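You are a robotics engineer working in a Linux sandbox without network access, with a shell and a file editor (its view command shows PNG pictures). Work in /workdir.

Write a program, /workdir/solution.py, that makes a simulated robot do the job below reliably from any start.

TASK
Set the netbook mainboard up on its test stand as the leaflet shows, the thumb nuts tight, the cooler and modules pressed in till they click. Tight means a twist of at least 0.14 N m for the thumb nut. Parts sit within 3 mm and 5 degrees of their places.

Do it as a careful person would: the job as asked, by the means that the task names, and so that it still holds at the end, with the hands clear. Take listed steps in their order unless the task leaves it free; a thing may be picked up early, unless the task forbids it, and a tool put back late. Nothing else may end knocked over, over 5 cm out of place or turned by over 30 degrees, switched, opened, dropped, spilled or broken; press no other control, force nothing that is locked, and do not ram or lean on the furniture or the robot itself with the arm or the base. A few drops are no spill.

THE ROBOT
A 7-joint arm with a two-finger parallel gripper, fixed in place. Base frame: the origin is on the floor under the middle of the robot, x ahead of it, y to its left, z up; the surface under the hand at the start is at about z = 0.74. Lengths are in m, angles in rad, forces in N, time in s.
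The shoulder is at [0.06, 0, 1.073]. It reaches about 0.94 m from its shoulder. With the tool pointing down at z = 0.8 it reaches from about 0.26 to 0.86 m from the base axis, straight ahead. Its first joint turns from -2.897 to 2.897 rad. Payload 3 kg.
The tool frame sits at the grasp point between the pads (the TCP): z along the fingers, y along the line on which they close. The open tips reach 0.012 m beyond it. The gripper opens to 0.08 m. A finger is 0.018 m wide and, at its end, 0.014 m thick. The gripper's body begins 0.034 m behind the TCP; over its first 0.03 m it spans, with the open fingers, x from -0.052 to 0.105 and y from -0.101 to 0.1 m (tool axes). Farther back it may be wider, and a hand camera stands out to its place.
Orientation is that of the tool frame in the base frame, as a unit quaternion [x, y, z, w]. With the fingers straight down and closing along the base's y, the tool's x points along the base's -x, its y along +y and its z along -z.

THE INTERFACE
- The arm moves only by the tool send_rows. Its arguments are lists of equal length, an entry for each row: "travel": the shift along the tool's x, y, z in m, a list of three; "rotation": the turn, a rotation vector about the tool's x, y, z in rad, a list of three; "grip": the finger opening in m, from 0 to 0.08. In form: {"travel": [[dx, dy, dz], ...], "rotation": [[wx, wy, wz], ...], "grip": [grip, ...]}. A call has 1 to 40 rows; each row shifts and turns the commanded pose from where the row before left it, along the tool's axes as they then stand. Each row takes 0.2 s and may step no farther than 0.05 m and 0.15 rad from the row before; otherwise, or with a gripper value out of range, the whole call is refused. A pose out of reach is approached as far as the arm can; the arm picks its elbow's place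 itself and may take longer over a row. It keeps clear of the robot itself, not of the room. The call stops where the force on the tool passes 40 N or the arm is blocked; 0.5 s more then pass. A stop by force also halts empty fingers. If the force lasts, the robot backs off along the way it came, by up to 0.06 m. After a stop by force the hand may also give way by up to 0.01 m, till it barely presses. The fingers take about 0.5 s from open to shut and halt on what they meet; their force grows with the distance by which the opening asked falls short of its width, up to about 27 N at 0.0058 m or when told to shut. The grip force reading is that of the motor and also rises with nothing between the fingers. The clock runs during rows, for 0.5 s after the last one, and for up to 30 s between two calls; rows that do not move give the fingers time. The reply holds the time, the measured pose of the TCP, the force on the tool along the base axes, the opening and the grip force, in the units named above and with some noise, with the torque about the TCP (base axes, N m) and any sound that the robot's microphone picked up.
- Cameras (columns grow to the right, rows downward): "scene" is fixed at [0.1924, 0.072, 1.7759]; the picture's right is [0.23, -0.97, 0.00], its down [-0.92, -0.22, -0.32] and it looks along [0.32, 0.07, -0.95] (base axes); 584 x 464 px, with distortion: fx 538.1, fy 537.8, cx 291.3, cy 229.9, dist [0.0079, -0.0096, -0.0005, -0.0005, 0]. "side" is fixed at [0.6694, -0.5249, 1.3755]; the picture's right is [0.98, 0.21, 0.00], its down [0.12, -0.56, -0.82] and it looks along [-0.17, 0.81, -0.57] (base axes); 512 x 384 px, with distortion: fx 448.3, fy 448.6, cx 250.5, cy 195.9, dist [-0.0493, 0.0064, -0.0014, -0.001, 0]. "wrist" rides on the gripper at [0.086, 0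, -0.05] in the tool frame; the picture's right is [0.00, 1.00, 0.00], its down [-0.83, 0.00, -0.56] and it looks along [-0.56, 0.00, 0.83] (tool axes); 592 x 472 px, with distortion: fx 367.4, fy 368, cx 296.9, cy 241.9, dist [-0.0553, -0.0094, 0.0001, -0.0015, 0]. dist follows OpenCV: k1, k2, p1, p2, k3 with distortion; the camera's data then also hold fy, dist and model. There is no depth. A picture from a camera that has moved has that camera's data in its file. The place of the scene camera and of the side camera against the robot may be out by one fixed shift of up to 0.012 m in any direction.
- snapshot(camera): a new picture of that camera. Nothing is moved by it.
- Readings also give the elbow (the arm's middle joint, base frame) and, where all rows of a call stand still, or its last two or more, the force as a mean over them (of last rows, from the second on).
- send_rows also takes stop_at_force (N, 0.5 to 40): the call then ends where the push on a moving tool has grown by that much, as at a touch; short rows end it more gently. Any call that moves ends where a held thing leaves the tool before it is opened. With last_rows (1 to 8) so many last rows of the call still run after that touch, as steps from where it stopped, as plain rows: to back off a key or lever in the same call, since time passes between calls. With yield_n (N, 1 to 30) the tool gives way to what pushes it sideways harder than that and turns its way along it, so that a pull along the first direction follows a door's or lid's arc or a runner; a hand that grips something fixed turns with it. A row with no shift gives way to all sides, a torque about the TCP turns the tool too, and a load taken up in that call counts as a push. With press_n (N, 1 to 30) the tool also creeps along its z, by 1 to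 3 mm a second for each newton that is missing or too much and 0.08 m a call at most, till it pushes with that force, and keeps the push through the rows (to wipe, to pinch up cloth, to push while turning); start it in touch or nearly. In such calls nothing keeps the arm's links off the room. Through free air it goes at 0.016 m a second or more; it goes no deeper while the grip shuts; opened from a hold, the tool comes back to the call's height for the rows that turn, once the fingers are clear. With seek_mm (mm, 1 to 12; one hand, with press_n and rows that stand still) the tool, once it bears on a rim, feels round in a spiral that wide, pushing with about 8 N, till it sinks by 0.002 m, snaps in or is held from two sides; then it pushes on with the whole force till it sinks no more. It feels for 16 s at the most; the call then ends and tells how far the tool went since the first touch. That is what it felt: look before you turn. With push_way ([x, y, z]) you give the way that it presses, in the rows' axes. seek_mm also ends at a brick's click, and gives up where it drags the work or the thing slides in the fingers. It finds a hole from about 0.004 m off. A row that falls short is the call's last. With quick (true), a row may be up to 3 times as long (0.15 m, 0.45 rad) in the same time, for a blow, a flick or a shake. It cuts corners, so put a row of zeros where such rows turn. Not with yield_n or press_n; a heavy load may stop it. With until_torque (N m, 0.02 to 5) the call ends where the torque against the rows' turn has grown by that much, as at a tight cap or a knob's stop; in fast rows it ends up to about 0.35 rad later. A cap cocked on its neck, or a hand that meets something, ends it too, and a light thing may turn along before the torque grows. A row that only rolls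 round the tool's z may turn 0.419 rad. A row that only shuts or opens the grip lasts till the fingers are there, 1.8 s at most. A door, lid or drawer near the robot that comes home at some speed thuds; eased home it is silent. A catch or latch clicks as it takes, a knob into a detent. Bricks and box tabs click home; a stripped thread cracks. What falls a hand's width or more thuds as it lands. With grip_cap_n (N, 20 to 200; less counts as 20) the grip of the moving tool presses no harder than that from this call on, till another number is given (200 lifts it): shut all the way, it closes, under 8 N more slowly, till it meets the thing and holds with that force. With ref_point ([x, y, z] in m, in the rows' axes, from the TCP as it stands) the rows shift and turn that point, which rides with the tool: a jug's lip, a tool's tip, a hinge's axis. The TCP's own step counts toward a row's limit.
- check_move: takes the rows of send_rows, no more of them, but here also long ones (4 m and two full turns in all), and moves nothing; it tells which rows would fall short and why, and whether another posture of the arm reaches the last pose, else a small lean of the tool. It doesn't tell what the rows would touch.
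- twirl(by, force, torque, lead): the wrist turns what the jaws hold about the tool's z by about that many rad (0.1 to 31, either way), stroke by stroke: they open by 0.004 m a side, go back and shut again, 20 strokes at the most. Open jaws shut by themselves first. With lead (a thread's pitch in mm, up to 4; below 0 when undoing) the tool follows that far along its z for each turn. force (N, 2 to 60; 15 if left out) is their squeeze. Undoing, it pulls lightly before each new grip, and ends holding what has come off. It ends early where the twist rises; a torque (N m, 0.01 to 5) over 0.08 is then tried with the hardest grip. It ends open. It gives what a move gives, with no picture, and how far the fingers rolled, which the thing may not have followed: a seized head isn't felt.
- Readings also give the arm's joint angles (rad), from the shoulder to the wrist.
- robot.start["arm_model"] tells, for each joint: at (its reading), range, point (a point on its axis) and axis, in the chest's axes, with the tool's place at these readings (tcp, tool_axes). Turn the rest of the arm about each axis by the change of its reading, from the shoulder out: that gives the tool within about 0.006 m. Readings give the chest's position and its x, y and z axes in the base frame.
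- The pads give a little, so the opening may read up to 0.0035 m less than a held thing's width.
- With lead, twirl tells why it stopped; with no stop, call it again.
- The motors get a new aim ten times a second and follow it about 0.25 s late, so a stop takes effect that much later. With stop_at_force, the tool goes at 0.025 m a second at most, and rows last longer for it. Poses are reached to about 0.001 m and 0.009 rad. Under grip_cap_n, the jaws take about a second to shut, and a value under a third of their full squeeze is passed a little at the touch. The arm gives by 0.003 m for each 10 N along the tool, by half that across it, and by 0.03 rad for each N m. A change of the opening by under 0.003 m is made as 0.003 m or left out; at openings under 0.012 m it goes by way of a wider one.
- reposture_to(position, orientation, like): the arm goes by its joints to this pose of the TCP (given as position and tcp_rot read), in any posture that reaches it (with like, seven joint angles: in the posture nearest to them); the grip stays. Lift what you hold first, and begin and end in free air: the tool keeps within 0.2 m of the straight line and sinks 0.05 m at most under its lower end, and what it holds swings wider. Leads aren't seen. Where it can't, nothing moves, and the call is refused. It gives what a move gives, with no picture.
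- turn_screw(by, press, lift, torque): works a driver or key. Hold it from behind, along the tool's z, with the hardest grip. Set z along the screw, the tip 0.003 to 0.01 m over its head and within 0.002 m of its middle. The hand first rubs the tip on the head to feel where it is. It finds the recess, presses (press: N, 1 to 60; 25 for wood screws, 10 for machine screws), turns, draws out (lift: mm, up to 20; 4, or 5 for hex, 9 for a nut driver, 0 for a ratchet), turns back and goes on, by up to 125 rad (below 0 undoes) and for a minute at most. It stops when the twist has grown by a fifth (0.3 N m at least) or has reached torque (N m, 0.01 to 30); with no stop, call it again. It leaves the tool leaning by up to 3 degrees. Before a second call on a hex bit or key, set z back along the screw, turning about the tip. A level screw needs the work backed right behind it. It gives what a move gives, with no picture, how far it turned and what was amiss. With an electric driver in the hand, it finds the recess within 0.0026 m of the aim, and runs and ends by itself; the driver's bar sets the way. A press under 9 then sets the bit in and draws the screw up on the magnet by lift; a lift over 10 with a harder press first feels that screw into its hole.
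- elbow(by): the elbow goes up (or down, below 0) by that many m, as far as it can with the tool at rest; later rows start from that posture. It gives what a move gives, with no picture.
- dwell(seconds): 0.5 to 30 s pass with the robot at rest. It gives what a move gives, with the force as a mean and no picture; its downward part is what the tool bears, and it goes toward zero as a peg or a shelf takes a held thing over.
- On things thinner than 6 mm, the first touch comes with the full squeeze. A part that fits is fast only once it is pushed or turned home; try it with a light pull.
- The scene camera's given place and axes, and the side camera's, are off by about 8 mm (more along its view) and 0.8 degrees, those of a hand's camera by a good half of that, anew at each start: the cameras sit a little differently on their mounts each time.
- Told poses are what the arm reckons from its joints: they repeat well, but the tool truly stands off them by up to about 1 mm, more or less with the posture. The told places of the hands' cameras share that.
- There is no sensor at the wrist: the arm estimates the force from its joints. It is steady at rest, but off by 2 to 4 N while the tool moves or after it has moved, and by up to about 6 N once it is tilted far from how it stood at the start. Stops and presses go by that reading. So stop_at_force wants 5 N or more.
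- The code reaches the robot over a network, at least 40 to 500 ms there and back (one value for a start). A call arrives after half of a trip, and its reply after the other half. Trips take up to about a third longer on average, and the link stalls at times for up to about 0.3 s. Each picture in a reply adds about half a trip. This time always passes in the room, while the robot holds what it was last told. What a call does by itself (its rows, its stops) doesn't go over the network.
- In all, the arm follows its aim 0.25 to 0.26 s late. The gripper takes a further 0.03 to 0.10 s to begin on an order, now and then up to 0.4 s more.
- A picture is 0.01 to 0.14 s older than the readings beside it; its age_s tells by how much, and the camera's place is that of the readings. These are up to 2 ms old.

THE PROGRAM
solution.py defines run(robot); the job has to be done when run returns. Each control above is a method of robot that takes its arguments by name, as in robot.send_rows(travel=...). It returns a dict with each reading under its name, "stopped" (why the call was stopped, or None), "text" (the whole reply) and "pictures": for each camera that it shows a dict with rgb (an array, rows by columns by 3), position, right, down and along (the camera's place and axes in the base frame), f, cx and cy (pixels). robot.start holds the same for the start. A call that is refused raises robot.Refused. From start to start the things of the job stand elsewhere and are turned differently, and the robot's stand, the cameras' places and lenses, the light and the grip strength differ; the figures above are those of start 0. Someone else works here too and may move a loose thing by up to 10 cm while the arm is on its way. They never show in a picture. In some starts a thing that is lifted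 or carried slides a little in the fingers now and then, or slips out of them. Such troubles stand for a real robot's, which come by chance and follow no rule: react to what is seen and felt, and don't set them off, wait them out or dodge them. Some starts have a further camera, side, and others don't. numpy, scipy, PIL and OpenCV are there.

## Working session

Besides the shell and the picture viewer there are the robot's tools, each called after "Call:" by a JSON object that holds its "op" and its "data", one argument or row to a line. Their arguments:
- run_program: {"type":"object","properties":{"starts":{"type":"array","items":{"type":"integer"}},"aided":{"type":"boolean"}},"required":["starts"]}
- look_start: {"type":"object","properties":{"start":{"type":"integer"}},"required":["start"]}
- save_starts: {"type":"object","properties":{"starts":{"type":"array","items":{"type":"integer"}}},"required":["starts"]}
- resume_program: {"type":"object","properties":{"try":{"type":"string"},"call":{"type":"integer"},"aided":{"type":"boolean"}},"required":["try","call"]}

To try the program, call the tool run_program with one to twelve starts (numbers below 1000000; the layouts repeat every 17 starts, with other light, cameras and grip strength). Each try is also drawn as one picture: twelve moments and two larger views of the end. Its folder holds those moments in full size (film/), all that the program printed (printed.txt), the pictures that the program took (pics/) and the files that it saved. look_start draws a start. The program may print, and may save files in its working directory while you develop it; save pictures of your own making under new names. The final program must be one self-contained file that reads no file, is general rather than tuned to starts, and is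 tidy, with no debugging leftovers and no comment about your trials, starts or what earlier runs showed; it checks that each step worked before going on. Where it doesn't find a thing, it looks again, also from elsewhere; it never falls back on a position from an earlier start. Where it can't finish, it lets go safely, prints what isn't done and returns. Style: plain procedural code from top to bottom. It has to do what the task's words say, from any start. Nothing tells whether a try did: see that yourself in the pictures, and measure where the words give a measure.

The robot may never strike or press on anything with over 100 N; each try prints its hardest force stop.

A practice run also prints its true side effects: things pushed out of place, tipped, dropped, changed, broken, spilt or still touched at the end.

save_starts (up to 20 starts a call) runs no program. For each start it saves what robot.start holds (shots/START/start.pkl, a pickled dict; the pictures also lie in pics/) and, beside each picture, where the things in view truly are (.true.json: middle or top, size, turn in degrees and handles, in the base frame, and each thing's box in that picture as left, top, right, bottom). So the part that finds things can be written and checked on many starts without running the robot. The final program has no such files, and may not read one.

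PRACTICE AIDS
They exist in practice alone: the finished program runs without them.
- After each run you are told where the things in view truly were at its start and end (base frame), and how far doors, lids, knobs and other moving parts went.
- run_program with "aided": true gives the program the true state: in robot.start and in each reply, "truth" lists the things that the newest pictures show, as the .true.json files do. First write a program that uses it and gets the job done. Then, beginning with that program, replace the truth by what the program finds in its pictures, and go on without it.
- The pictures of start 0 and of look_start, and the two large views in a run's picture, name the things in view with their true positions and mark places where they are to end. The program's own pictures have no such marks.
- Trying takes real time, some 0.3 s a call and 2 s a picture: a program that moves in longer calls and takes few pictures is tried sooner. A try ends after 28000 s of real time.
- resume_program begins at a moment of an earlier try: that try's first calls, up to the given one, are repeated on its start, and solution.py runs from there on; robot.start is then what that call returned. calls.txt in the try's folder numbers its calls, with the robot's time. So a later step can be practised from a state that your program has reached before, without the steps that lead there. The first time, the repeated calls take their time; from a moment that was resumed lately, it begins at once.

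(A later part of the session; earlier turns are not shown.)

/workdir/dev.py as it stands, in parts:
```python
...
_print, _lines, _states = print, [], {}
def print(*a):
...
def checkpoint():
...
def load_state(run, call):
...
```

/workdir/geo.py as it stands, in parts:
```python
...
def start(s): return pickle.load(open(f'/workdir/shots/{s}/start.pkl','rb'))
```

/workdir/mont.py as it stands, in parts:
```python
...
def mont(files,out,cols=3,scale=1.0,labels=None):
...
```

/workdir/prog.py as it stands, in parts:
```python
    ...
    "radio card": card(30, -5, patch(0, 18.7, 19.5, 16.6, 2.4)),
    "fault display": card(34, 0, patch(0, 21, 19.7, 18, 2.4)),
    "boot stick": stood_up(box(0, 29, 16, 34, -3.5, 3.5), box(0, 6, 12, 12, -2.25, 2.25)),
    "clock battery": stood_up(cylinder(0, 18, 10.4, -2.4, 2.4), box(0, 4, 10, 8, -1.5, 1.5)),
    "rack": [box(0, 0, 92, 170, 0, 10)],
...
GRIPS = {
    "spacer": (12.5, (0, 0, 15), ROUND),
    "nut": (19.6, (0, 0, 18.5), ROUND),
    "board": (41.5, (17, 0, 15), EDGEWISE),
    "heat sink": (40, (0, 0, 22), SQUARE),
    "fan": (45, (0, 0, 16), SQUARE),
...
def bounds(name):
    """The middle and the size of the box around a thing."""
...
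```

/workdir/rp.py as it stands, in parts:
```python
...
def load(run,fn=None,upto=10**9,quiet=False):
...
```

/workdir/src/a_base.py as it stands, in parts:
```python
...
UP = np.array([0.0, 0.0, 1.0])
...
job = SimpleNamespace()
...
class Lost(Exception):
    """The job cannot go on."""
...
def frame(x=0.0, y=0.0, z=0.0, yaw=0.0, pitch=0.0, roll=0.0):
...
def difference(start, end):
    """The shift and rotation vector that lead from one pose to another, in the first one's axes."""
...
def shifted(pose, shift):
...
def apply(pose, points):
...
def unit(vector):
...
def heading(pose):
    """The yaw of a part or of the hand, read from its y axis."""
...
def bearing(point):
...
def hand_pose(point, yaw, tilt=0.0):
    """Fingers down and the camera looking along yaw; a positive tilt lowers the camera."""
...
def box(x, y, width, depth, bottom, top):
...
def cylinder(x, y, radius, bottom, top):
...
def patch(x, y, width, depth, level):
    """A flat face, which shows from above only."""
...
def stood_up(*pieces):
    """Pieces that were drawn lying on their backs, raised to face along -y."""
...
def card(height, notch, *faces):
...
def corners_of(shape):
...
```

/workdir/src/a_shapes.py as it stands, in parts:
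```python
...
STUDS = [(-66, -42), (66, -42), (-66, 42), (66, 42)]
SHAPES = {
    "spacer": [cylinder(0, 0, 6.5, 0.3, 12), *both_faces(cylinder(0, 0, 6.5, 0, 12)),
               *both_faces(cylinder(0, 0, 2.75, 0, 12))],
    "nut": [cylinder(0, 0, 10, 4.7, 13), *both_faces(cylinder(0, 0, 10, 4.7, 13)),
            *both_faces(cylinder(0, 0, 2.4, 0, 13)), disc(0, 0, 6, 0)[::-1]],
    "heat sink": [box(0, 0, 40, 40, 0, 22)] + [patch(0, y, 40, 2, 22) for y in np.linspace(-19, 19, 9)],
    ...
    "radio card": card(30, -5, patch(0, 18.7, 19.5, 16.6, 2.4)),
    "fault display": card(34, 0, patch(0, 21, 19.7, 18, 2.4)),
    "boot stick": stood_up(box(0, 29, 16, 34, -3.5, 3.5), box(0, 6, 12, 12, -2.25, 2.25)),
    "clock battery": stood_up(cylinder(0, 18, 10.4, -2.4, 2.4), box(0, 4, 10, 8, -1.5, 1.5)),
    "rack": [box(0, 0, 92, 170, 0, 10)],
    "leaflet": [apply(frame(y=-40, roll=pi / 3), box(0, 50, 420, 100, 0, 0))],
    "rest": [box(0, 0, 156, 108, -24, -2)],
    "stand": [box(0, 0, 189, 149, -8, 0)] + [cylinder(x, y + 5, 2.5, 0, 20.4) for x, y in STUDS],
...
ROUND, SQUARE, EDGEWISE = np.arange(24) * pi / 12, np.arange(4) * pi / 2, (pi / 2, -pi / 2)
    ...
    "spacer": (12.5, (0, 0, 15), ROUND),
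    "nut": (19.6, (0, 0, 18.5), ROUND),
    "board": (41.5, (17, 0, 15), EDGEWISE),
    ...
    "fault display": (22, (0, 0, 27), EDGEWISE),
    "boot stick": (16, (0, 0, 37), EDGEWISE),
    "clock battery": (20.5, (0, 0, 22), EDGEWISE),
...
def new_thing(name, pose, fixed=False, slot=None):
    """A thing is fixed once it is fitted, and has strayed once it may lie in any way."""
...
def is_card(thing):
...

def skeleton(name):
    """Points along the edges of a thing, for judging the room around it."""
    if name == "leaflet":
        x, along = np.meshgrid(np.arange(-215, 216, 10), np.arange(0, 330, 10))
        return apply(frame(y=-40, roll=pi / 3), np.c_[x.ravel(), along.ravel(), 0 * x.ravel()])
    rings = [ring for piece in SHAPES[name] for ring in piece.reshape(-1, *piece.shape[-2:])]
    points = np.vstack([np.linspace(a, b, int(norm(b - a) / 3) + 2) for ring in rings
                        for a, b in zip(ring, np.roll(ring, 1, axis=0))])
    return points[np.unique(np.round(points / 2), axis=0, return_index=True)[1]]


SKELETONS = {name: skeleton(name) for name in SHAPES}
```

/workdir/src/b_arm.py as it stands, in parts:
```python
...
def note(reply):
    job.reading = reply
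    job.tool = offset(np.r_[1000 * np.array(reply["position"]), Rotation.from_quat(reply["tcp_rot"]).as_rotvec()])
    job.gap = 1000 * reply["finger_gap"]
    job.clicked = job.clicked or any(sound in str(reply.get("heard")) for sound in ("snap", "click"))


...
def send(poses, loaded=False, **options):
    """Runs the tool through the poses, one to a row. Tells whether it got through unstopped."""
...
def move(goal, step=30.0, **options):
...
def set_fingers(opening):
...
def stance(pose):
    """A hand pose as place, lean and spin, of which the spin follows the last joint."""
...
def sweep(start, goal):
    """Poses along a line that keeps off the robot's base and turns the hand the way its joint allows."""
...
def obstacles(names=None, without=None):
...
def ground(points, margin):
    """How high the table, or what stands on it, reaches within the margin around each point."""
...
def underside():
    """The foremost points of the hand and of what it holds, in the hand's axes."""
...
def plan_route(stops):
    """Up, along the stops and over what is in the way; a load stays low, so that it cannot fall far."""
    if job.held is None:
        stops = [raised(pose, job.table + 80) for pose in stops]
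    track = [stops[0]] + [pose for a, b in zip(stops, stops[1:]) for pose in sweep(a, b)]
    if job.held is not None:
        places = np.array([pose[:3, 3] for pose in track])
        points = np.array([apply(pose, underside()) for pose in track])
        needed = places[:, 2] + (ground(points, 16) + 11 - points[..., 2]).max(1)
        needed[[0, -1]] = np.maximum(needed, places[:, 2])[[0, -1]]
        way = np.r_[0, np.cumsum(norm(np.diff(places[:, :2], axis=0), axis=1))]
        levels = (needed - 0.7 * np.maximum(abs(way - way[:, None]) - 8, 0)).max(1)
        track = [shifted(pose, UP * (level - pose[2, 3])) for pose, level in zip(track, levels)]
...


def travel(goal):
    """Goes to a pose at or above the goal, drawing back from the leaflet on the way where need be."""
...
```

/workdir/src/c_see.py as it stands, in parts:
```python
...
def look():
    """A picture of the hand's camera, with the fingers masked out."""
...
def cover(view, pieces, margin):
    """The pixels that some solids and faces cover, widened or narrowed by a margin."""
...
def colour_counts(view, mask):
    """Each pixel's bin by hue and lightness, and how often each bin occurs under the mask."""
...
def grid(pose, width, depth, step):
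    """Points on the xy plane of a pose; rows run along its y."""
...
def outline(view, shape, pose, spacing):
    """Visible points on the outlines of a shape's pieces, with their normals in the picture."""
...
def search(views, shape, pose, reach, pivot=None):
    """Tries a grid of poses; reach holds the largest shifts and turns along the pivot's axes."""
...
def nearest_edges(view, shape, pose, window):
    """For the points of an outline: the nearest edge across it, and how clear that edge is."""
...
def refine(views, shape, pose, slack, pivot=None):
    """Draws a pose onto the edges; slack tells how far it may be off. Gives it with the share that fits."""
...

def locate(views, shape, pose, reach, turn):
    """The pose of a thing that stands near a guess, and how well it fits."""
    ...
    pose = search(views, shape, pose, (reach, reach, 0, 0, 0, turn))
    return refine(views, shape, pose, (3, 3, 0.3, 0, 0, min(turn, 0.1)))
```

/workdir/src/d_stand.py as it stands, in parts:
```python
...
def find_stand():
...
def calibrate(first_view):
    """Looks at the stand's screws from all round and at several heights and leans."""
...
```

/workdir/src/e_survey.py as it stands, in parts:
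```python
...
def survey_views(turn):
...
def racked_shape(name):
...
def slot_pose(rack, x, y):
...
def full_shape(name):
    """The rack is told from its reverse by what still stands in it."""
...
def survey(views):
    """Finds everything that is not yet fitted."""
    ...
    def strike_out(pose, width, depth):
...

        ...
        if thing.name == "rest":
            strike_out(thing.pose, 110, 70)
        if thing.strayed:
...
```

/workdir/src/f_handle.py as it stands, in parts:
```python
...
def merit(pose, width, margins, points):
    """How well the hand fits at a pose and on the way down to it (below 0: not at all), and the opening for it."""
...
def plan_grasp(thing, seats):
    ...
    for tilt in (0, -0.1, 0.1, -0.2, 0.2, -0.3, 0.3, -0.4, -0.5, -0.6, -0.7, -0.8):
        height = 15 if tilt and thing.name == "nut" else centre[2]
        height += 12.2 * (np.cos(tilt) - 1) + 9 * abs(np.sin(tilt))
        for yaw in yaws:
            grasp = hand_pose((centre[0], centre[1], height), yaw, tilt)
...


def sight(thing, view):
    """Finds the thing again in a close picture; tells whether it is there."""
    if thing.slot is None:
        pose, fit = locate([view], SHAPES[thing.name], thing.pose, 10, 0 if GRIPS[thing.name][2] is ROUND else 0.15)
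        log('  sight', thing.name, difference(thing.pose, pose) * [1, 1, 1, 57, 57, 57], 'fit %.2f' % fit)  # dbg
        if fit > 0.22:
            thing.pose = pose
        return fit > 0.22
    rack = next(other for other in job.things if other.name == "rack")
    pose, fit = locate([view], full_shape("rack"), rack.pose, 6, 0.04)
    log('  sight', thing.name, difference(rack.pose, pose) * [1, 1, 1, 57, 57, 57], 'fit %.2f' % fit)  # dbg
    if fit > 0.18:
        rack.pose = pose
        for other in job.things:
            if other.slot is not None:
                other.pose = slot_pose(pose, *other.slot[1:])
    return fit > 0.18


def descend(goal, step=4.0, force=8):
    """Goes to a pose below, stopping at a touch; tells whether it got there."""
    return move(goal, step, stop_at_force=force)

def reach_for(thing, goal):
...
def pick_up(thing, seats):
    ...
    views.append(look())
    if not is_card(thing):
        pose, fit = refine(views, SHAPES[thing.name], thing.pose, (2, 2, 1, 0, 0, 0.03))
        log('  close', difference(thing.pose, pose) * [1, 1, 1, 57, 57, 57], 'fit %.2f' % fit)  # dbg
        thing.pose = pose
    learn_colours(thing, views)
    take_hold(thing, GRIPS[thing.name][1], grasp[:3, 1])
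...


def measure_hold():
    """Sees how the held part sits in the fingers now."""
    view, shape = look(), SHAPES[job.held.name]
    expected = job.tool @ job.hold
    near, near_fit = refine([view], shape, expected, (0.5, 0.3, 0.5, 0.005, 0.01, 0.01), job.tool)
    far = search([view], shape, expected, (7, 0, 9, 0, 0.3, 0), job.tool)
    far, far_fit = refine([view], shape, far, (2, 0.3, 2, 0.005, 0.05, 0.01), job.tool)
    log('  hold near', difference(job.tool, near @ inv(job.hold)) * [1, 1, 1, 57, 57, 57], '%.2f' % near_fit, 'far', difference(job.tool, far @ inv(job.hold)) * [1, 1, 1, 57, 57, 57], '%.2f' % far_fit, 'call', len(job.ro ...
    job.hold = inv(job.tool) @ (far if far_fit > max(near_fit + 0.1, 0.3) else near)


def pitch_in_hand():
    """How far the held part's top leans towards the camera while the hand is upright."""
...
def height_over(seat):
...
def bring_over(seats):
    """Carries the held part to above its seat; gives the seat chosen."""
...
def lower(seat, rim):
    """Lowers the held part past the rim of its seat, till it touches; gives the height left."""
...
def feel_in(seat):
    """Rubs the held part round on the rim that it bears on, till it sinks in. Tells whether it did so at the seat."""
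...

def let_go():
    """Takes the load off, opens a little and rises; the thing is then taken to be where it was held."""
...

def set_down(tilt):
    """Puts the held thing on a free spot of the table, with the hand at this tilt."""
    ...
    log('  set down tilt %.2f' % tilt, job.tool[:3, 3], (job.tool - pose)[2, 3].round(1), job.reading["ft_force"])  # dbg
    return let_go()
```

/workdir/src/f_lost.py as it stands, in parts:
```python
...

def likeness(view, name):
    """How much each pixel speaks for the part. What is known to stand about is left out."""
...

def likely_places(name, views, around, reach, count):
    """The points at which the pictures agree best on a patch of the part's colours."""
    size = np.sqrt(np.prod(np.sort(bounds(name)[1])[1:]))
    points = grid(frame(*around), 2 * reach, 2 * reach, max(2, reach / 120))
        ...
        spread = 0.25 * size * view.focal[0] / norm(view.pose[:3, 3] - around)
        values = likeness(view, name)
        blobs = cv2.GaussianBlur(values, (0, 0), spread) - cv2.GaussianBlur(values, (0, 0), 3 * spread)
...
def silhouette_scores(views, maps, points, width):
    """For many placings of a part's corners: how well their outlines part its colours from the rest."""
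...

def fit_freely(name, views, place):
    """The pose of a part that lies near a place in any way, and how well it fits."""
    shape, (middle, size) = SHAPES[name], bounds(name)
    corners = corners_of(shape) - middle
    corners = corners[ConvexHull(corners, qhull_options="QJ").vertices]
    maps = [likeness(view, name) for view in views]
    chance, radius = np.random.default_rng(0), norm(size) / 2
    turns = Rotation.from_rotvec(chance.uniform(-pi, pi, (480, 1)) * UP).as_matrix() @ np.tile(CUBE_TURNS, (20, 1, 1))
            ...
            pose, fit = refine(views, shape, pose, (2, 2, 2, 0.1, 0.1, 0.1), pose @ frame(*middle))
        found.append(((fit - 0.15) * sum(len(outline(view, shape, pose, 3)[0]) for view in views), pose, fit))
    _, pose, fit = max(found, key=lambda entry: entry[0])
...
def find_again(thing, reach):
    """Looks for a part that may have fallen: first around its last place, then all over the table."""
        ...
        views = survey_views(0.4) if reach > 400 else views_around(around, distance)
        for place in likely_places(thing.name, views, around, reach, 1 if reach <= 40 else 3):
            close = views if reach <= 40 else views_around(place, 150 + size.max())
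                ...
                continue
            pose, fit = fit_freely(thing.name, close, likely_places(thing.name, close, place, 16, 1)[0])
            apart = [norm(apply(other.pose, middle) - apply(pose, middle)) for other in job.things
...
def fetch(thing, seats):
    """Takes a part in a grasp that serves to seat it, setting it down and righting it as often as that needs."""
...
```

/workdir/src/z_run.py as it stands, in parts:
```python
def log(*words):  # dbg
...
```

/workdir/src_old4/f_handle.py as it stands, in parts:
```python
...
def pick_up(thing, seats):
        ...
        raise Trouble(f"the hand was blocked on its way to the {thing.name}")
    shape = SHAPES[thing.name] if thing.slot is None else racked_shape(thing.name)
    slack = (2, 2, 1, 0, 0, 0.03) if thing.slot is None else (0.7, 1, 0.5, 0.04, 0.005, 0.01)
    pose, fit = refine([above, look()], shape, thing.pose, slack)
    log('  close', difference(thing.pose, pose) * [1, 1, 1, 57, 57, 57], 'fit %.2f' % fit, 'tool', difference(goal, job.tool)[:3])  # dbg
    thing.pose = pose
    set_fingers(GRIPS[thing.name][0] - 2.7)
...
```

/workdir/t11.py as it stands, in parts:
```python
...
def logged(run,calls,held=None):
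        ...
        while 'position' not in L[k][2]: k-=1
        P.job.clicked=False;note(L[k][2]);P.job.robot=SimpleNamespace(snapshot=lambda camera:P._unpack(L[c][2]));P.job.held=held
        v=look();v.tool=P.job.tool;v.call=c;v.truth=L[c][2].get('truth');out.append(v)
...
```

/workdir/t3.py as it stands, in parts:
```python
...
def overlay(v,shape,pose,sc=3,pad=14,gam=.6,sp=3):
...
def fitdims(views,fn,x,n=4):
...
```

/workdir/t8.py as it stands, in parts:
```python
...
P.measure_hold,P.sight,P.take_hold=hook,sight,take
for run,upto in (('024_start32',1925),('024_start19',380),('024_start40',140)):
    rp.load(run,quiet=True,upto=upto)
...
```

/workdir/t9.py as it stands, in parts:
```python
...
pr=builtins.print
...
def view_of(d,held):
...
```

View /workdir/tmp/a.png

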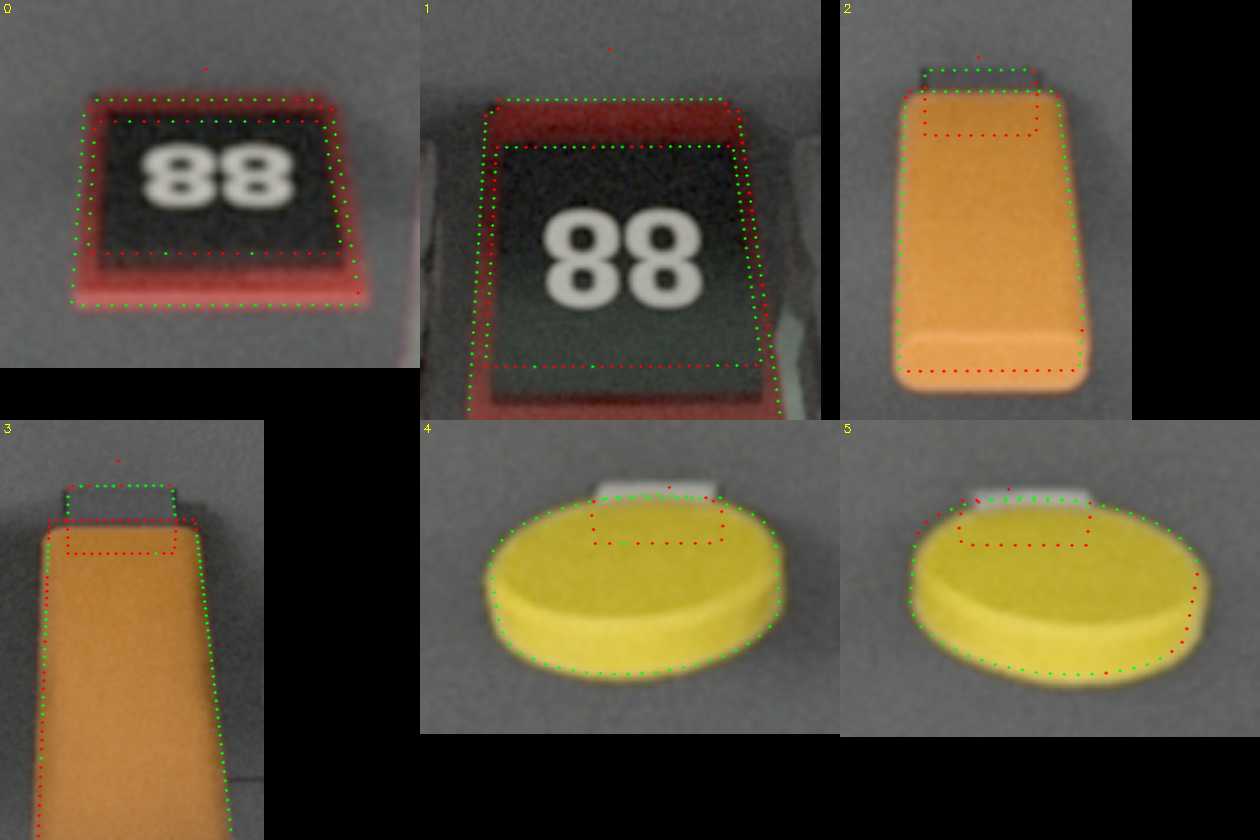

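```bash
cd /workdir; cat > t12.py <<'E'
from t11 import *
import glob,json
np.set_printoptions(precision=2)
seen=set()
for f in glob.glob('shots/*/pics/*.true.json')+glob.glob('shots/*/*.true.json'):
    d=json.load(open(f));d=d if isinstance(d,list) else d.get('things',d)
    for t in d:
        if isinstance(t,dict) and t['name'] not in seen and ('stick' in t['name'] or 'batt' in t['name'] or 'rest' in t['name'] or 'holder' in t['name']): seen.add(t['name']);pr(t)
L=pickle.load(open('runs/024_start32/log.pkl','rb'))
for n,kw,r in L:
    for t in r.get('truth',[]):
        if t['name'] not in seen and ('stick' in t['name'] or 'batt' in t['name']): seen.add(t['name']);pr(t)
load_state('024_start32',1870)
th={t.name:t for t in job.things}
V=logged('024_start32',[1874,1877,1908,1911]);snaps=[i for i in range(1600,1870) if L[i][0]=='snapshot']
W=logged('024_start32',[1815,1818,1842,1845])
H=logged('024_start32',[1917,1925,1933],held=1);HD=logged('024_start32',[1883,1891],held=1)
clip=lambda sh:[np.maximum(p,[-99,-99,6]) for p in sh]
p0=th['boot stick'].pose
hold=inv(V[3].tool)@p0
def stick(x): return stood_up(box(0,(x[0]+x[1])/2,x[2],x[1]-x[0],-x[3]/2,x[3]/2),box(0,x[0]/2,x[4],x[0],-x[5]/2,x[5]/2))
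def fn(x):
    d=frame(*x[6:9],0,0,x[9]/50)
    return stick(x),[p0@d]*6+[v.tool@hold@d@frame(x[10],x[11],0) for v in H]
x=fitdims([V[2],V[3],V[0],W[0],W[2],W[3]]+H,fn,[12.5,46,17,8,12,4.5,0,0,0,0,0,0],5);pr('stick',x)
sh,ps=fn(x);ims=[overlay(v,sh,p,400) for v,p in ((V[2],ps[0]),(H[0],ps[6]),(H[2],ps[8]))]
p1=th['clock battery'].pose
def fn(x): return clip(stood_up(cylinder(0,x[0],x[1],-x[2]/2,x[2]/2),box(0,4.5,x[3],9,-x[4]/2,x[4]/2))),[p1@frame(x[5],x[6],0)]*5
x=fitdims([V[0],V[2],W[0],W[2],V[3]],fn,[18,10.5,5,10,5,0,0],5);pr('batt',x)
sh,ps=fn(x);ims+=[overlay(V[0],sh,ps[0],400)]
p2=th['fault display'].pose;hold=inv(V[1].tool)@p2
def fn(x):
    d=frame(*x[5:8],0,0,x[8]/50)
    return card(34,x[0],patch(0,(x[1]+x[2])/2,x[3],x[2]-x[1],x[4])),[p2@d]*2+[v.tool@hold@d@frame(x[9],x[10],0) for v in HD]
x=fitdims(V[:2]+HD,fn,[1.5,11,32,19.5,2.4,0,0,0,0,0,0],5);pr('disp',x)
sh,ps=fn(x);ims+=[overlay(V[1],sh,ps[1],400),overlay(HD[0],sh,ps[2],400)]
mont(ims,'tmp/a.png',3,1)
E
python3 t12.py && echo ok
```

```text
stick [11.49 45.45 16.78  5.98 12.09  4.62  0.14 -1.96  1.52 -4.43 -0.27  1.09]
batt [19.74 10.42  4.83  8.93  4.65  0.03 -0.34]
disp [ 1.48  9.97 29.99 19.09  1.67 -0.16 -2.07  2.38 -0.5   0.44 -0.07]
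ok
```

View /workdir/tmp/a.png

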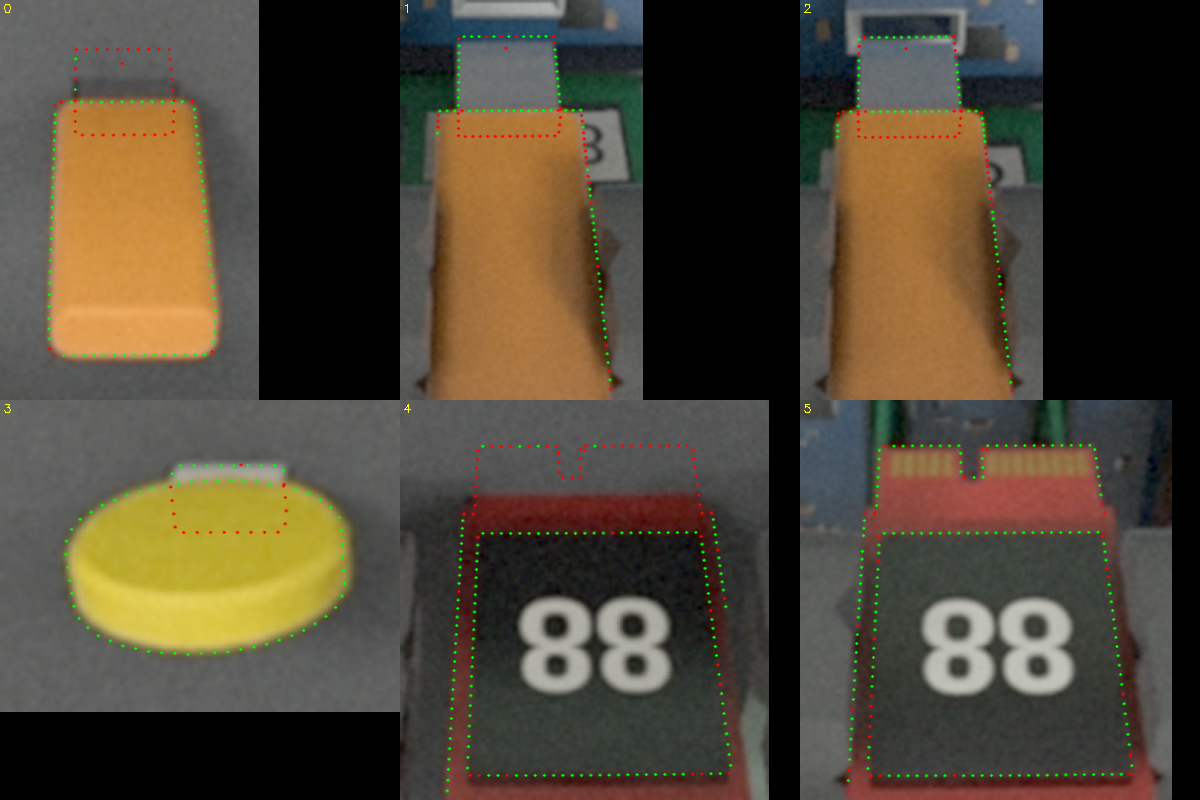

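```bash
cd /workdir; grep -h "^stand" runs/02*/out.txt runs/01[5-9]*/out.txt | cut -c1-140; cat > t13.py <<'E'
from t11 import *
np.set_printoptions(precision=2)
for run in ('024_start32','024_start19','024_start40'):
    st=pickle.load(open(f'runs/{run}/states.pkl','rb'));L=pickle.load(open(f'runs/{run}/log.pkl','rb'))
    load_state(run,list(st)[0]);pr(run,job.table)
    for t in job.things:
        if t.name in GRIPS:
            c=apply(t.pose,bounds(t.name)[0]);u=min(L[0][2]['truth'],key=lambda u:norm(np.array(u['centre'])*1e3-c));e=c-np.array(u['centre'])*1e3
            if norm(e)<8: pr(t.name[:4],e.round(1),end=' ')
    pr()
E
python3 t13.py
```

```text
stand [593.8 339.7 748.6] -45.01 [ -1.7  -4.5  -0.2  -4.7 -14.8  -1.3] 12 46 0.17 0.7
stand [522.6 338.9 747.8] -45.46 [ 0.6 -0.1  0.3 -1.9 -1.   8. ] 13 48 0.43 1.4
stand [558.6 303.8 748.3] -44.99 [-0.1  0.6  2.4  3.6 -2.8 -5.5] 13 48 0.34 1.6
stand [593.8 339.7 748.1] -45.14 [ -1.7  -4.7   0.2  -4.3 -15.5   0.6] 12 46 0.23 0.9
stand [558.6 303.8 748.4] -45.1 [ 0.1  0.6  2.3  3.6 -3.9 -3.7] 13 48 0.38 1.2
stand [593.9 339.8 748.2] -45.14 [ -1.5  -4.6   0.1  -4.5 -15.8   0.4] 13 48 0.26 1.0
stand [510.2 -28.6 748.3] -89.92 [-4.1 -4.8  3.6  6.2 -2.4  4.4] 12 44 0.24 0.6
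stand [558.5 374.5 747.5] -44.87 [ -2.4   1.4 -10.   -0.3   7.2   3.6] 13 48 0.35 0.9
stand [522.8 268.9 748. ] -44.67 [-3.3  1.1  4.1  0.3  4.4  1.2] 12 46 0.33 1.5
stand [593.8 339.7 748.3] -45.02 [ -1.7  -4.7   0.1  -4.6 -15.2  -1.3] 12 46 0.2 0.8
stand [522.6 338.8 747.7] -45.39 [ 0.5  0.   0.3 -1.6 -1.   7.2] 13 48 0.4 1.5
stand [558.7 303.8 747.8] -44.98 [-0.   0.4  2.7  3.7 -3.3 -5.6] 13 48 0.4 1.5
stand [593.9 339.8 748.2] -45.26 [ -1.5  -4.7   0.2  -4.7 -16.2   2.5] 13 48 0.32 0.9
stand [522.5 338.8 747.6] -45.41 [ 0.3  0.2  0.2 -0.7 -0.3  7.7] 13 48 0.41 1.6
stand [558.6 303.8 748.3] -44.94 [ 0.1  0.6  2.4  3.6 -3.6 -6.5] 13 48 0.3 2.0
stand [558.7 374.1 748.7] -44.98 [-2.1  1.3  2.2 -2.9  6.8 -3.2] 13 48 0.37 0.7
024_start32 740.328776527214
boar [-0.6  1.4 -0.8] memo [ 0.4  0.7 -0.1] memo [ 0.3  0.8 -0.1] driv [ 1.3  1.6 -0.1] radi [ 1.6  0.7 -0.1] faul [ 1.6  1.5 -0.1] heat [1.  1.6 0.3] fan [1.3 0.5 0.8] nut [0.7 0.7 0.4] nut [0.3 1.2 0.8] nut [0.6 0.8 0.8] nut [0.3 0.3 0.5] spac [0.2 0.7 0.2] spac [0.4 0.2 0.3] spac [-0.1  0.9  0.2] spac [0.3 0.6 0.2] 
024_start19 740.1531669426813
boar [-0.1  0.5 -0.8] memo [-0.   0.2  1.1] memo [-0.2  0.3  1.1] driv [0.9 0.6 1. ] radi [ 0.8 -0.   1. ] faul [0.2 0.7 1. ] heat [ 0.4 -0.3  0.2] fan [0.6 0.6 0.7] nut [-0.2  0.4  0.5] nut [ 0.2 -0.3  0.7] nut [-0.1  0.8  0.2] nut [0.3 0.6 0.5] spac [-0.3  0.4  0.3] spac [0.6 0.1 0.1] spac [ 0.7 -0.1  0.2] spac [0.1 0.5 0.2] 
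024_start40 739.532266260393
boar [ 0.4 -0.7 -1.4] memo [-0.7 -0.6  0.2] memo [-0.4 -0.3  0.2] driv [ 0.3 -0.3  0.1] radi [ 0.3 -0.2  0.1] faul [ 0.1 -0.4  0.1] heat [ 0.1  0.9 -0.3] fan [-0.  -0.1  0.2] nut [-0.4  0.2 -0.2] nut [ 0.   0.7 -0. ] nut [-0.1 -0.3 -0. ] nut [-0.1 -0.3 -0.3] spac [-0.4  0.1 -0.5] spac [-0.2 -0.  -0.4] spac [-0.1 -0.4 -0.3] spac [ 0.3 -0.1 -0.3] 
```

```bash
cd /workdir; cat > t12.py <<'E'
from t11 import *
np.set_printoptions(precision=2)
L=pickle.load(open('runs/024_start32/log.pkl','rb'))
load_state('024_start32',1870)
th={t.name:t for t in job.things}
V=logged('024_start32',[1874,1877,1908,1911])
W=logged('024_start32',[1815,1818,1842,1845])
H=logged('024_start32',[1917,1925,1933],held=1);HD=logged('024_start32',[1883,1891],held=1)
p2=th['fault display'].pose;hold=inv(V[1].tool)@p2
for v in [V[1]]+HD:
    t=[t for t in v.truth if 'fault' in t['name']][0];pr(t['centre'],t['size'],t['tilt'],apply(inv(v.tool),np.array(t['centre'])*1e3),apply(hold,(0,-.9,17)))
def fn(x):
    d=frame(x[5],x[6],0,0,0,x[8]/50)
    return [p*[x[7]/22,1,1] for p in card(34,x[0],patch(0,(x[1]+x[2])/2,x[3],x[2]-x[1],x[4]))],[p2@d]*2+[v.tool@hold@d@frame(x[9],0,x[10]) for v in HD]
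x=fitdims(V[:2]+HD,fn,[1.5,10.5,31.5,19.5,2.4,0,0,22,0,0,0],5);pr('disp',x)
sh,ps=fn(x);ims=[overlay(V[0],sh,ps[0],400),overlay(V[1],sh,ps[1],400),overlay(HD[0],sh,ps[2],400)]
p0=th['boot stick'].pose;hold=inv(V[3].tool)@p0
def stick(x): return stood_up(box(0,(x[0]+46)/2,x[2],46-x[0],-x[3]/2,x[3]/2),box(0,x[0]/2,x[4],x[0],-x[5]/2,x[5]/2))
def fn(x):
    d=frame(*x[6:8],0,0,0,x[9]/50)
    return stick(x),[p0@d]*6+[v.tool@hold@d@frame(x[10],0,x[11]) for v in H]
x=fitdims([V[2],V[3],V[0],W[0],W[2],W[3]]+H,fn,[12.5,46,17,8,12,4.5,0,0,0,0,0,0],5);pr('stick',x)
sh,ps=fn(x);ims+=[overlay(v,sh,p,400) for v,p in ((V[2],ps[0]),(H[0],ps[6]))]
p1=th['clock battery'].pose
clip=lambda sh:[np.maximum(p,[-99,-99,6]) for p in sh]
def fn(x): return clip(stood_up(cylinder(0,28-x[1],x[1],-x[2]/2,x[2]/2),box(0,4.5,x[3],9,-x[4]/2,x[4]/2))),[p1@frame(x[5],x[6],0)]*5
x=fitdims([V[0],V[2],W[0],W[2],V[3]],fn,[18,10.5,5,10,5,0,0],5);pr('batt',x)
sh,ps=fn(x);ims+=[overlay(V[0],sh,ps[0],400)]
mont(ims,'tmp/a.png',3,1)
E
python3 t12.py && echo ok
```

```text
[0.421, -0.172, 0.761] [0.022, 0.003, 0.034] 5 [ 2.34 -0.48  7.48] [0.05 0.52 8.92]
[0.47, -0.053, 0.812] [0.022, 0.003, 0.034] 2 [ 1.86 -1.59  7.09] [0.05 0.52 8.92]
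[0.47, -0.053, 0.789] [0.022, 0.003, 0.034] 2 [ 2.13 -1.58  7.97] [0.05 0.52 8.92]
disp [ 1.39 12.2  32.52 18.58  4.03 -0.21  0.8  22.61  0.67  0.43  0.01]
stick [12.73 46.   16.8   6.61 12.33  2.3   0.14 -1.5  -0.   -4.27 -0.18  0.93]
batt [18.   10.4   5.57  8.93  5.29 -0.04  0.01]
ok
```

```bash
cd /workdir; cp -r src src_old6; python3 - <<'E'
import pickle,collections
c=collections.Counter()
import glob
for f in glob.glob('runs/02[34]*/log.pkl'):
    for n,kw,r in pickle.load(open(f,'rb')):
        if r.get('heard'): c[repr(r['heard'])]+=1
print(c)
E
cat > ed.py <<'E'
"sub(file, old, new): exact unique replacement; fn(file, name, text): replace a top-level function"
import re
def sub(f,old,new):
    p='/workdir/src/'+f;s=open(p).read();assert s.count(old)==1,(f,old,s.count(old));open(p,'w').write(s.replace(old,new))
def fn(f,name,text):
    p='/workdir/src/'+f;s=open(p).read()
    m=re.search(r'^def %s\(.*?(?=^\S|\Z)'%name,s,re.S|re.M) if False else re.search(r'^def %s\([^\n]*\n(?:(?:[ \t][^\n]*)?\n)*'%name,s,re.M);assert m,name
    open(p,'w').write(s[:m.start()]+(text.strip('\n')+'\n\n\n' if text.strip() else '')+s[m.end():])
E
```

```text
Counter({"'snap'": 17, "'pop'": 1})
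```

```bash
cd /workdir; cat > tmp/e1.py <<'E'
import sys;sys.path.insert(0,'/workdir')
from ed import *
sub('a_shapes.py','card(34, 0, patch(0, 21, 19.7, 18, 2.4))','card(34, 1.5, patch(0, 20.8, 19.2, 20, 2.4))')
sub('a_shapes.py','box(0, 29, 16, 34, -3.5, 3.5)','box(0, 29, 17, 34, -3.3, 3.3)')
sub('a_shapes.py','box(0, 4, 10, 8, -1.5, 1.5)','box(0, 4.5, 9, 9, -2.3, 2.3)')
sub('a_shapes.py','"rest": [box(0, 0, 156, 108, -24, -2)],','"rest": [box(-51, 0, 12, 64, -24, -2), box(51, 0, 12, 64, -24, -2), box(0, 0, 90, 24, -24, -18)],')
sub('a_shapes.py','"nut": (19.6, (0, 0, 18.5), ROUND)','"nut": (19.6, (0, 0, 16.5), ROUND)')
sub('a_shapes.py','"boot stick": (16,','"boot stick": (17,')
sub('a_shapes.py','def skeleton(name):','''def hull_corners(name):
    corners = corners_of(SHAPES[name])
    return corners[ConvexHull(corners, qhull_options="QJ").vertices]


def skeleton(name):''')
sub('b_arm.py','''    job.clicked = job.clicked or any(sound in str(reply.get("heard")) for sound in ("snap", "click"))
''','''    heard = str(reply.get("heard"))
    job.clicked = "snap" in heard or "click" in heard or (job.clicked and "pop" not in heard)
''')
sub('b_arm.py','''        needed = places[:, 2] + (ground(points, 16) + 11 - points[..., 2]).max(1)
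''','''        room_to_slide = max(11, 12 - underside()[:, 2][-len(SKELETONS[job.held.name]):].min())
        needed = places[:, 2] + (ground(points, 16) + room_to_slide - points[..., 2]).max(1)
'''.replace('underside()[:, 2][-len(SKELETONS[job.held.name]):].min()','apply(job.hold, SKELETONS[job.held.name])[:, 2].min()'))
sub('c_see.py','''def locate(views''','''def evidence(views, shape, pose):
    """How much of an outline lies on edges, less what finds none."""
    return sum((nearest_edges(view, shape, pose, 1.0)[3] - 0.1).sum() for view in views)


def locate(views''')
sub('c_see.py','(3, 3, 0.3, 0, 0, min(turn, 0.1))','(3, 3, 0, 0, 0, min(turn, 0.1))')
sub('e_survey.py','strike_out(thing.pose, 110, 70)','strike_out(thing.pose, 126, 76)')
sub('f_handle.py','''        height = 15 if tilt and thing.name == "nut" else centre[2]
        height += 12.2 * (np.cos(tilt) - 1) + 9 * abs(np.sin(tilt))
''','''        height = centre[2] + 12.2 * (np.cos(tilt) - 1) + 9 * abs(np.sin(tilt))
''')
fn('f_handle.py','sight','''
def sight(thing, view):
    """Finds the thing, or the rack that it stands in, in a close picture; tells whether it is there."""
    target = thing if thing.slot is None else next(other for other in job.things if other.name == "rack")
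    pose, reach, turn = target.pose, 8, 0.06
    if target.name not in ("board", "rack"):
        shifts = grid(np.eye(4), 30, 30, 1).reshape(-1, 1, 3)
        scores = silhouette_scores([view], [likeness(view, thing)], apply(pose, hull_corners(thing.name)) + shifts, 1.2)
        pose, reach, turn = shifted(pose, shifts[scores.argmax(), 0]), 1.5, 0 if GRIPS[thing.name][2] is ROUND else 0.15
        log('  colour', shifts[scores.argmax(), 0], '%.2f' % scores.max())  # dbg
        if scores.max() < 0.3:
            return False
    pose, fit = locate([view], full_shape(target.name), pose, reach, turn)
    log('  sight', thing.name, difference(target.pose, pose) * [1, 1, 1, 57, 57, 57], 'fit %.2f' % fit)  # dbg
    if fit < 0.22:
        return False
    target.pose = pose
    for other in job.things:
        if other.slot is not None and target.name == "rack":
            other.pose = slot_pose(pose, *other.slot[1:])
    return True
''')
sub('f_handle.py','''    if not is_card(thing):
        pose, fit = refine(views, SHAPES[thing.name], thing.pose, (2, 2, 1, 0, 0, 0.03))
        log('  close', difference(thing.pose, pose) * [1, 1, 1, 57, 57, 57], 'fit %.2f' % fit)  # dbg
        thing.pose = pose
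''','''    shape = SHAPES[thing.name] if thing.slot is None else racked_shape(thing.name)
    pose, fit = refine(views, shape, thing.pose, (1.5, 1.5, 0.3, 0.05 * is_card(thing), 0, 0.03))
    log('  close', difference(thing.pose, pose) * [1, 1, 1, 57, 57, 57], 'fit %.2f' % fit, '%.2f' % refine(views[1:], shape, pose, np.zeros(6))[1])  # dbg
    thing.pose = pose
''')
fn('f_handle.py','measure_hold','''
def measure_hold():
    """Sees how the held part sits in the fingers now: about as it was taken, or slid."""
    views, shape = [look()], SHAPES[job.held.name]
    expected = job.tool @ job.hold
    near = refine(views, shape, expected, (0.7, 0.3, 0.4, 0.005, 0.02, 0.01), job.tool)[0]
    far = search(views, shape, shifted(expected, 5 * job.tool[:3, 2]), (6, 0, 10, 0, 0.3, 0), job.tool)
    far = refine(views, shape, far, (1, 0.3, 2, 0.005, 0.05, 0.01), job.tool)[0]
    has_slid = evidence(views, shape, far) > 1.05 * evidence(views, shape, near) + 4
    log('  hold near', difference(job.tool, near @ inv(job.hold)) * [1, 1, 1, 57, 57, 57], '%.0f' % evidence(views, shape, near), 'far', difference(job.tool, far @ inv(job.hold))[::2] * [1, 1, 57], '%.0f' % evidence(views, shape, far), 'SLID' * bool(has_slid), 'call', len(job.robot.log) - 1)  # dbg
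    job.hold = inv(job.tool) @ (far if has_slid else near)
''')
fn('f_handle.py','let_go','''
def hand_over():
    """The held thing is from now on taken to stand where it is."""
    thing, job.held = job.held, None
    thing.pose = job.tool @ job.hold
    job.things.append(thing)
    return thing


def let_go():
    """Takes the load off, opens a little and rises."""
    move(job.tool, loaded=True)
    set_fingers(min(80, GRIPS[hand_over().name][0] + 7))
    move(shifted(job.aim, 55 * UP), 8)
''')
sub('f_handle.py','    return let_go()','    let_go()')
fn('f_lost.py','likeness','''
def likeness(view, thing):
    """How much each pixel speaks for the part. What else is known to stand about is left out."""
    bins, scene = colour_counts(view, 1)
    part = job.colours[thing.name] / job.colours[thing.name].sum()
    known = [apply(other.pose, piece) for other in job.things if other is not thing and other.name != "rest"
             for piece in SHAPES[other.name][other.name in ("stand", "board", "rack"):]]
    share = part / (part + 3 * scene / scene.sum() + 1e-5)
    return (share[bins] * view.free * (1 - cover(view, known, 1))).astype(np.float32)
''')
sub('f_lost.py','def likely_places(name,','def likely_places(thing,')
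sub('f_lost.py','np.sort(bounds(name)[1])[1:]','np.sort(bounds(thing.name)[1])[1:]')
sub('f_lost.py','values = likeness(view, name)','values = likeness(view, thing)')
sub('f_lost.py','def fit_freely(name,','def fit_freely(thing,')
sub('f_lost.py','''    shape, (middle, size) = SHAPES[name], bounds(name)
    corners = corners_of(shape) - middle
    corners = corners[ConvexHull(corners, qhull_options="QJ").vertices]
    maps = [likeness(view, name) for view in views]
''','''    shape, (middle, size) = SHAPES[thing.name], bounds(thing.name)
    corners = hull_corners(thing.name) - middle
    maps = [likeness(view, thing) for view in views]
''')
sub('f_lost.py','found.append(((fit - 0.15) * sum(len(outline(view, shape, pose, 3)[0]) for view in views), pose, fit))','found.append((evidence(views, shape, pose), pose, fit))')
sub('f_lost.py','likely_places(thing.name, views,','likely_places(thing, views,')
sub('f_lost.py','fit_freely(thing.name, close, likely_places(thing.name, close,','fit_freely(thing, close, likely_places(thing, close,')
E
python3 tmp/e1.py; cat > src/g_steps.py <<'E'
# ---------------------------------------------------------------- the steps of the leaflet

PITCH = 0.8


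def slide_on(seat, rim):
    """Lets a spacer or the board down over the studs; tells whether it went on."""
    if lower(seat, rim) > 2 and not (feel_in(seat) and height_over(seat) < 5):
        return False
    let_go()
    return True


def is_seated(thing, seat):
    """Looks from above whether the thing lies on its seat."""
    if norm((job.tool - seat)[:2, 3]) > 25:
        travel(hand_pose(seat[:3, 3], bearing(seat[:3, 3])))
    pose, fit = refine([look()], SHAPES[thing.name], seat, (1.5, 1.5, 0, 0, 0, 0.01))
    log('  seated', difference(seat, pose) * [1, 1, 1, 57, 57, 57], 'fit %.2f' % fit)  # dbg
    thing.pose = pose
    return fit > 0.22 and norm(difference(seat, pose)[:3]) < 2.5


def twirl(nut, turn):
    """Turns a nut down its thread with a light grip; tells whether it has stopped."""
    note(job.robot.twirl(by=turn, force=15, torque=0.2, lead=PITCH))
    job.aim = job.tool
    nut.pose = shifted(nut.pose, -UP * PITCH * job.reading["fingers rolled"] / (2 * pi))
    log('  twirl', (job.tool - nut.pose)[:3, 3], '%.1f' % (nut.pose - job.board)[2, 3], job.reading["fingers rolled"], round(job.gap), (job.reading["stopped"] or '')[:40], job.reading.get("heard"))  # dbg
    return "twist" in (job.reading["stopped"] or "")


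def start_nut(seat, rim):
    """Sets a nut on its stud and gives it a first turn; tells whether it went on."""
    if lower(seat, rim) > 5.4 and not feel_in(seat):
        return False
    twirl(hand_over(), 6)
    return True


def twists(opening):
    """What the wrist reads as twist while the fingers roll on with this opening."""
    start, readings = job.aim, []
    set_fingers(opening)
    for k in range(1, 15):
        send([start @ frame(yaw=0.11 * k)], loaded=True)
        readings.append(job.reading["ft_torque"][2])
    set_fingers(24)
    move(start)
    return np.array(readings)


def tighten(nut, seat):
    """Runs the nut down, then turns with the full grip till the twist shows that it is tight."""
    def go_to(height):
        point = seat[:3, 3] + height * UP
        set_fingers(25)
        if norm(job.tool[:3, 3] - point) > 10:
            travel(hand_pose(point, bearing(point) + 0.8))
            reach_for(nut, hand_pose(point, bearing(point) + 0.8))
        point[:2] = (point[:2] + job.tool[:2, 3]) / 2
        send(sweep(job.aim, hand_pose(point, bearing(point) + 0.8)))

    for _ in range(10):
        go_to(20 + max((nut.pose - seat)[2, 3], 1.3))
        if twirl(nut, 10) or (nut.pose - seat)[2, 3] < -0.5:
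            go_to(19.5)
            idle = twists(24).mean()
            # The knurl slips through the fingers tooth by tooth, so it is the peaks that count.
            peaks = [np.percentile(twists(0), 85) - idle for _ in range(3)]
            log('  twist', ' '.join('%.2f' % p for p in peaks), job.reading.get("heard"))  # dbg
            if np.median(peaks) >= 0.17:
                move(shifted(job.aim, 55 * UP), 8)
                return is_seated(nut, seat)
    set_fingers(25)
    return False


def push(travel_left):
    """Pushes down harder and harder, giving way sideways, till there is a click."""
    floor = job.tool[2, 3] - travel_left
    while not job.clicked and job.reading["ft_force"][2] < 32 and job.tool[2, 3] > floor:
        if not move(shifted(job.aim, np.array(job.reading["ft_force"]) * [0.08, 0.08, 0] - 1.2 * UP), loaded=True):
            break
    log('  press %.1f' % (job.tool[2, 3] - floor - travel_left), job.reading["ft_force"], job.clicked)  # dbg


def plug_in(seat, rim):
    """Pushes a part into its socket; tells whether it went in."""
    for shift in (0, 1.3, -1.3, 2.6, -2.6):
        # The fingers centre the part one way; across that, other places are tried where it meets the rim.
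        if lower(shifted(seat, shift * unit(job.tool[:3, 0] * [1, 1, 0])), rim) < rim - 0.5:
            set_fingers(0)
            push(height_over(seat) + 3)
            if not job.clicked:
                measure_hold()
            log('  height %.1f' % height_over(seat))  # dbg
            if job.clicked or height_over(seat) < rim - 2.5:
                let_go()
                return True
        move(shifted(job.tool, (rim + 5 - height_over(seat)) * UP), 3)
        measure_hold()
    return False


def press_home(thing, seat):
    """Presses with the shut fingers on a part that stands in its socket and has not clicked yet."""
    if not job.clicked:
        set_fingers(0)
        top, points = apply(seat, (0, 0, bounds(thing.name)[1][2] + 12.2)), obstacles(without=thing)
        poses = [hand_pose(top, heading(seat) + yaw) for yaw in SQUARE]
        pose = max(poses, key=lambda pose: merit(pose, 0, (4,), points)[0] - 0.1 * abs(stance(pose) - stance(job.tool))[6])
        travel(pose)
        move(shifted(pose, 12 * UP), 10)
        descend(shifted(pose, -UP), 1.2, 7)
        push(job.tool[2, 3] - top[2] + 3)
        move(shifted(job.tool, 50 * UP), 8)
    is_seated(thing, seat)  # dbg
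    thing.pose = seat
    return job.clicked


# Each step: the part, its place on the mounted board, the turns that look alike, the height of the rim
# that it has to pass, the way to put it on and the way to make sure of it.
STEPS = ([("spacer", frame(x, y, -14), ROUND, 20.4, slide_on, is_seated) for x, y in STUDS[::-1]]
         + [("board", frame(), (0,), 8.4, slide_on, is_seated)]
         + [("nut", frame(x, y), ROUND, 6.5, start_nut, tighten) for x, y in STUDS[::-1]]
         + [(name, place, turns, rim, plug_in, press_home) for name, place, turns, rim in (
             ("heat sink", frame(-24, 0, 1.5), (0, pi), 5.5),
             ("fan", frame(-24, 0, 18.5), SQUARE, 5),
             ("memory module", frame(14, 12, 0, pi / 2), (0,), 6),
             ("memory module", frame(35, 12, 0, pi / 2), (0,), 6),
             ("drive card", frame(-24, 43), (0,), 6),
             ("radio card", frame(-24, -43), (0,), 6),
             ("fault display", frame(24, -44), (0,), 6),
             ("boot stick", frame(60, 0, 0, pi / 2), (0,), 11),
             ("clock battery", frame(-66, 0, 0, pi / 2), (0,), 6))])


def choose_part(name, seat):
    """The part to use next: one that is already in work, else the first in the rack or the nearest."""
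    for turn in (0.0, 1.3, -1.3):
        loose = [thing for thing in job.things if thing.name == name and not thing.fixed]
        if loose:
            return min(loose, key=lambda thing: thing.slot[2] if thing.slot
                       else norm((thing.pose - seat)[:2, 3]) - 1000 * thing.strayed)
        survey(survey_views(turn))
    raise Lost(f"no {name} was found")


def seat_under(thing, seats, rim):
    """The seat that a thing already stands on, if any."""
    for seat in seats:
        off = difference(seat, thing.pose)
        if norm(off[:2]) < 2.5 and off[2] < min(rim, 6.5) and norm(off[3:]) < 0.2:
            return seat
    return None


def fit_part(name, seats, rim, put_on, secure):
    """Fetches a part and fits it on its seat, looking for it anew whenever something goes wrong."""
    job.clicked, doubts = False, 0
    for attempt in range(12):
        checkpoint()  # dbg
        try:
            if job.missing is not None:
                find_again(job.missing, 110)
                job.missing = None
            thing = job.held or choose_part(name, seats[0])
            log(name, 't %.0f' % job.reading["t"], 'call', len(job.robot.log))  # dbg
            seat = seat_under(thing, seats, rim) if doubts < 2 else None
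            if seat is None:
                if job.held is None:
                    fetch(thing, seats)
                seat = bring_over(seats)
                job.clicked, doubts = False, 0
                if not put_on(seat, rim):
                    if attempt % 2 and not is_card(thing):
                        set_down(-pitch_in_hand())
                    print(f"Trying again: the {name} did not go on.")
                    continue
            if secure(thing, seat):
                thing.fixed = True
                return
            print(f"Trying again: the {name} is not home.")
            job.missing, doubts = thing, doubts + 1
        except Slipped as trouble:
            print(f"Trying again: {trouble}.")
            log('  at call', len(job.robot.log) - 1, job.tool[:3, 3])  # dbg
            job.missing = hand_over()
        except Trouble as trouble:
            print(f"Trying again: {trouble}.")
            if job.held is None and job.missing is None:
                set_fingers(min(80, job.gap + 6))
                if thing.strayed:
                    job.missing = thing
                else:
                    survey(survey_views(attempt * 1.3))
    raise Lost(f"the {name} would not go on")


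def measure_board():
    """Sees where the board has come to lie, within the play of its holes."""
    views = []
    for turn in (pi / 2, pi):
        travel(hand_pose(job.board[:3, 3] + 90 * UP, heading(job.board) + turn))
        views.append(look())
    pose, fit = refine(views, SHAPES["board"], job.board, (1, 1, 0.1, 0, 0, 0.01))
    log('board', difference(job.board, pose) * [1, 1, 1, 57, 57, 57], fit)  # dbg
    job.board = pose


def assemble():
    if not job.things:  # dbg
      calibrate(find_stand())
      survey(survey_views(0))
    for name, place, turns, *way in STEPS[job.done:]:
        if name == "heat sink":
            measure_board()
        fit_part(name, [job.board @ place @ frame(yaw=turn) for turn in turns], *way)
        job.done += 1


E
./build; cat > t14.py <<'E'
from t9 import *
import collections
R=collections.defaultdict(list)
for d in S:
    if d['name'] not in ('spacer','nut','heat sink','fan'): continue
    v=view_of(d,False);job.colours={d['name']:d['colours']};job.things=[]
    for off in ((0,0,0),(7,-6,0),(45,30,0)):
        th=new_thing(d['name'],shifted(d['pose'],off));P._lines.clear();ok=sight(th,v)
        c=apply(th.pose,bounds(d['name'])[0]);t=min(d['truth'],key=lambda t:norm(np.array(t['centre'])*1e3-c))
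        R[d['name'],off[0]].append((ok,round(norm((np.array(t['centre'])*1e3-c)[:2]),1),float(P._lines[0].split()[-1])))
for k,v in R.items():
    a=np.array(v,float);pr(k,len(v),'ok',a[:,0].sum(),'err max %.1f'%a[:,1].max(),'score %.2f..%.2f'%(a[:,2].min(),a[:,2].max()))
E
python3 t14.py
```

```text
('spacer', 0) 13 ok 13.0 err max 1.0 score 0.74..1.02
('spacer', 7) 13 ok 13.0 err max 1.0 score 0.74..1.02
('spacer', 45) 13 ok 0.0 err max 54.7 score 0.02..0.13
('nut', 0) 12 ok 12.0 err max 1.5 score 0.96..1.06
('nut', 7) 12 ok 12.0 err max 1.5 score 0.96..1.06
('nut', 45) 12 ok 0.0 err max 55.0 score 0.01..0.14
('heat sink', 0) 11 ok 11.0 err max 7.6 score 0.38..0.88
('heat sink', 7) 11 ok 11.0 err max 7.6 score 0.38..0.89
('heat sink', 45) 11 ok 0.0 err max 57.7 score 0.02..0.21
('fan', 0) 1 ok 1.0 err max 1.3 score 0.64..0.64
('fan', 7) 1 ok 1.0 err max 1.3 score 0.63..0.63
('fan', 45) 1 ok 0.0 err max 55.5 score 0.03..0.03
```

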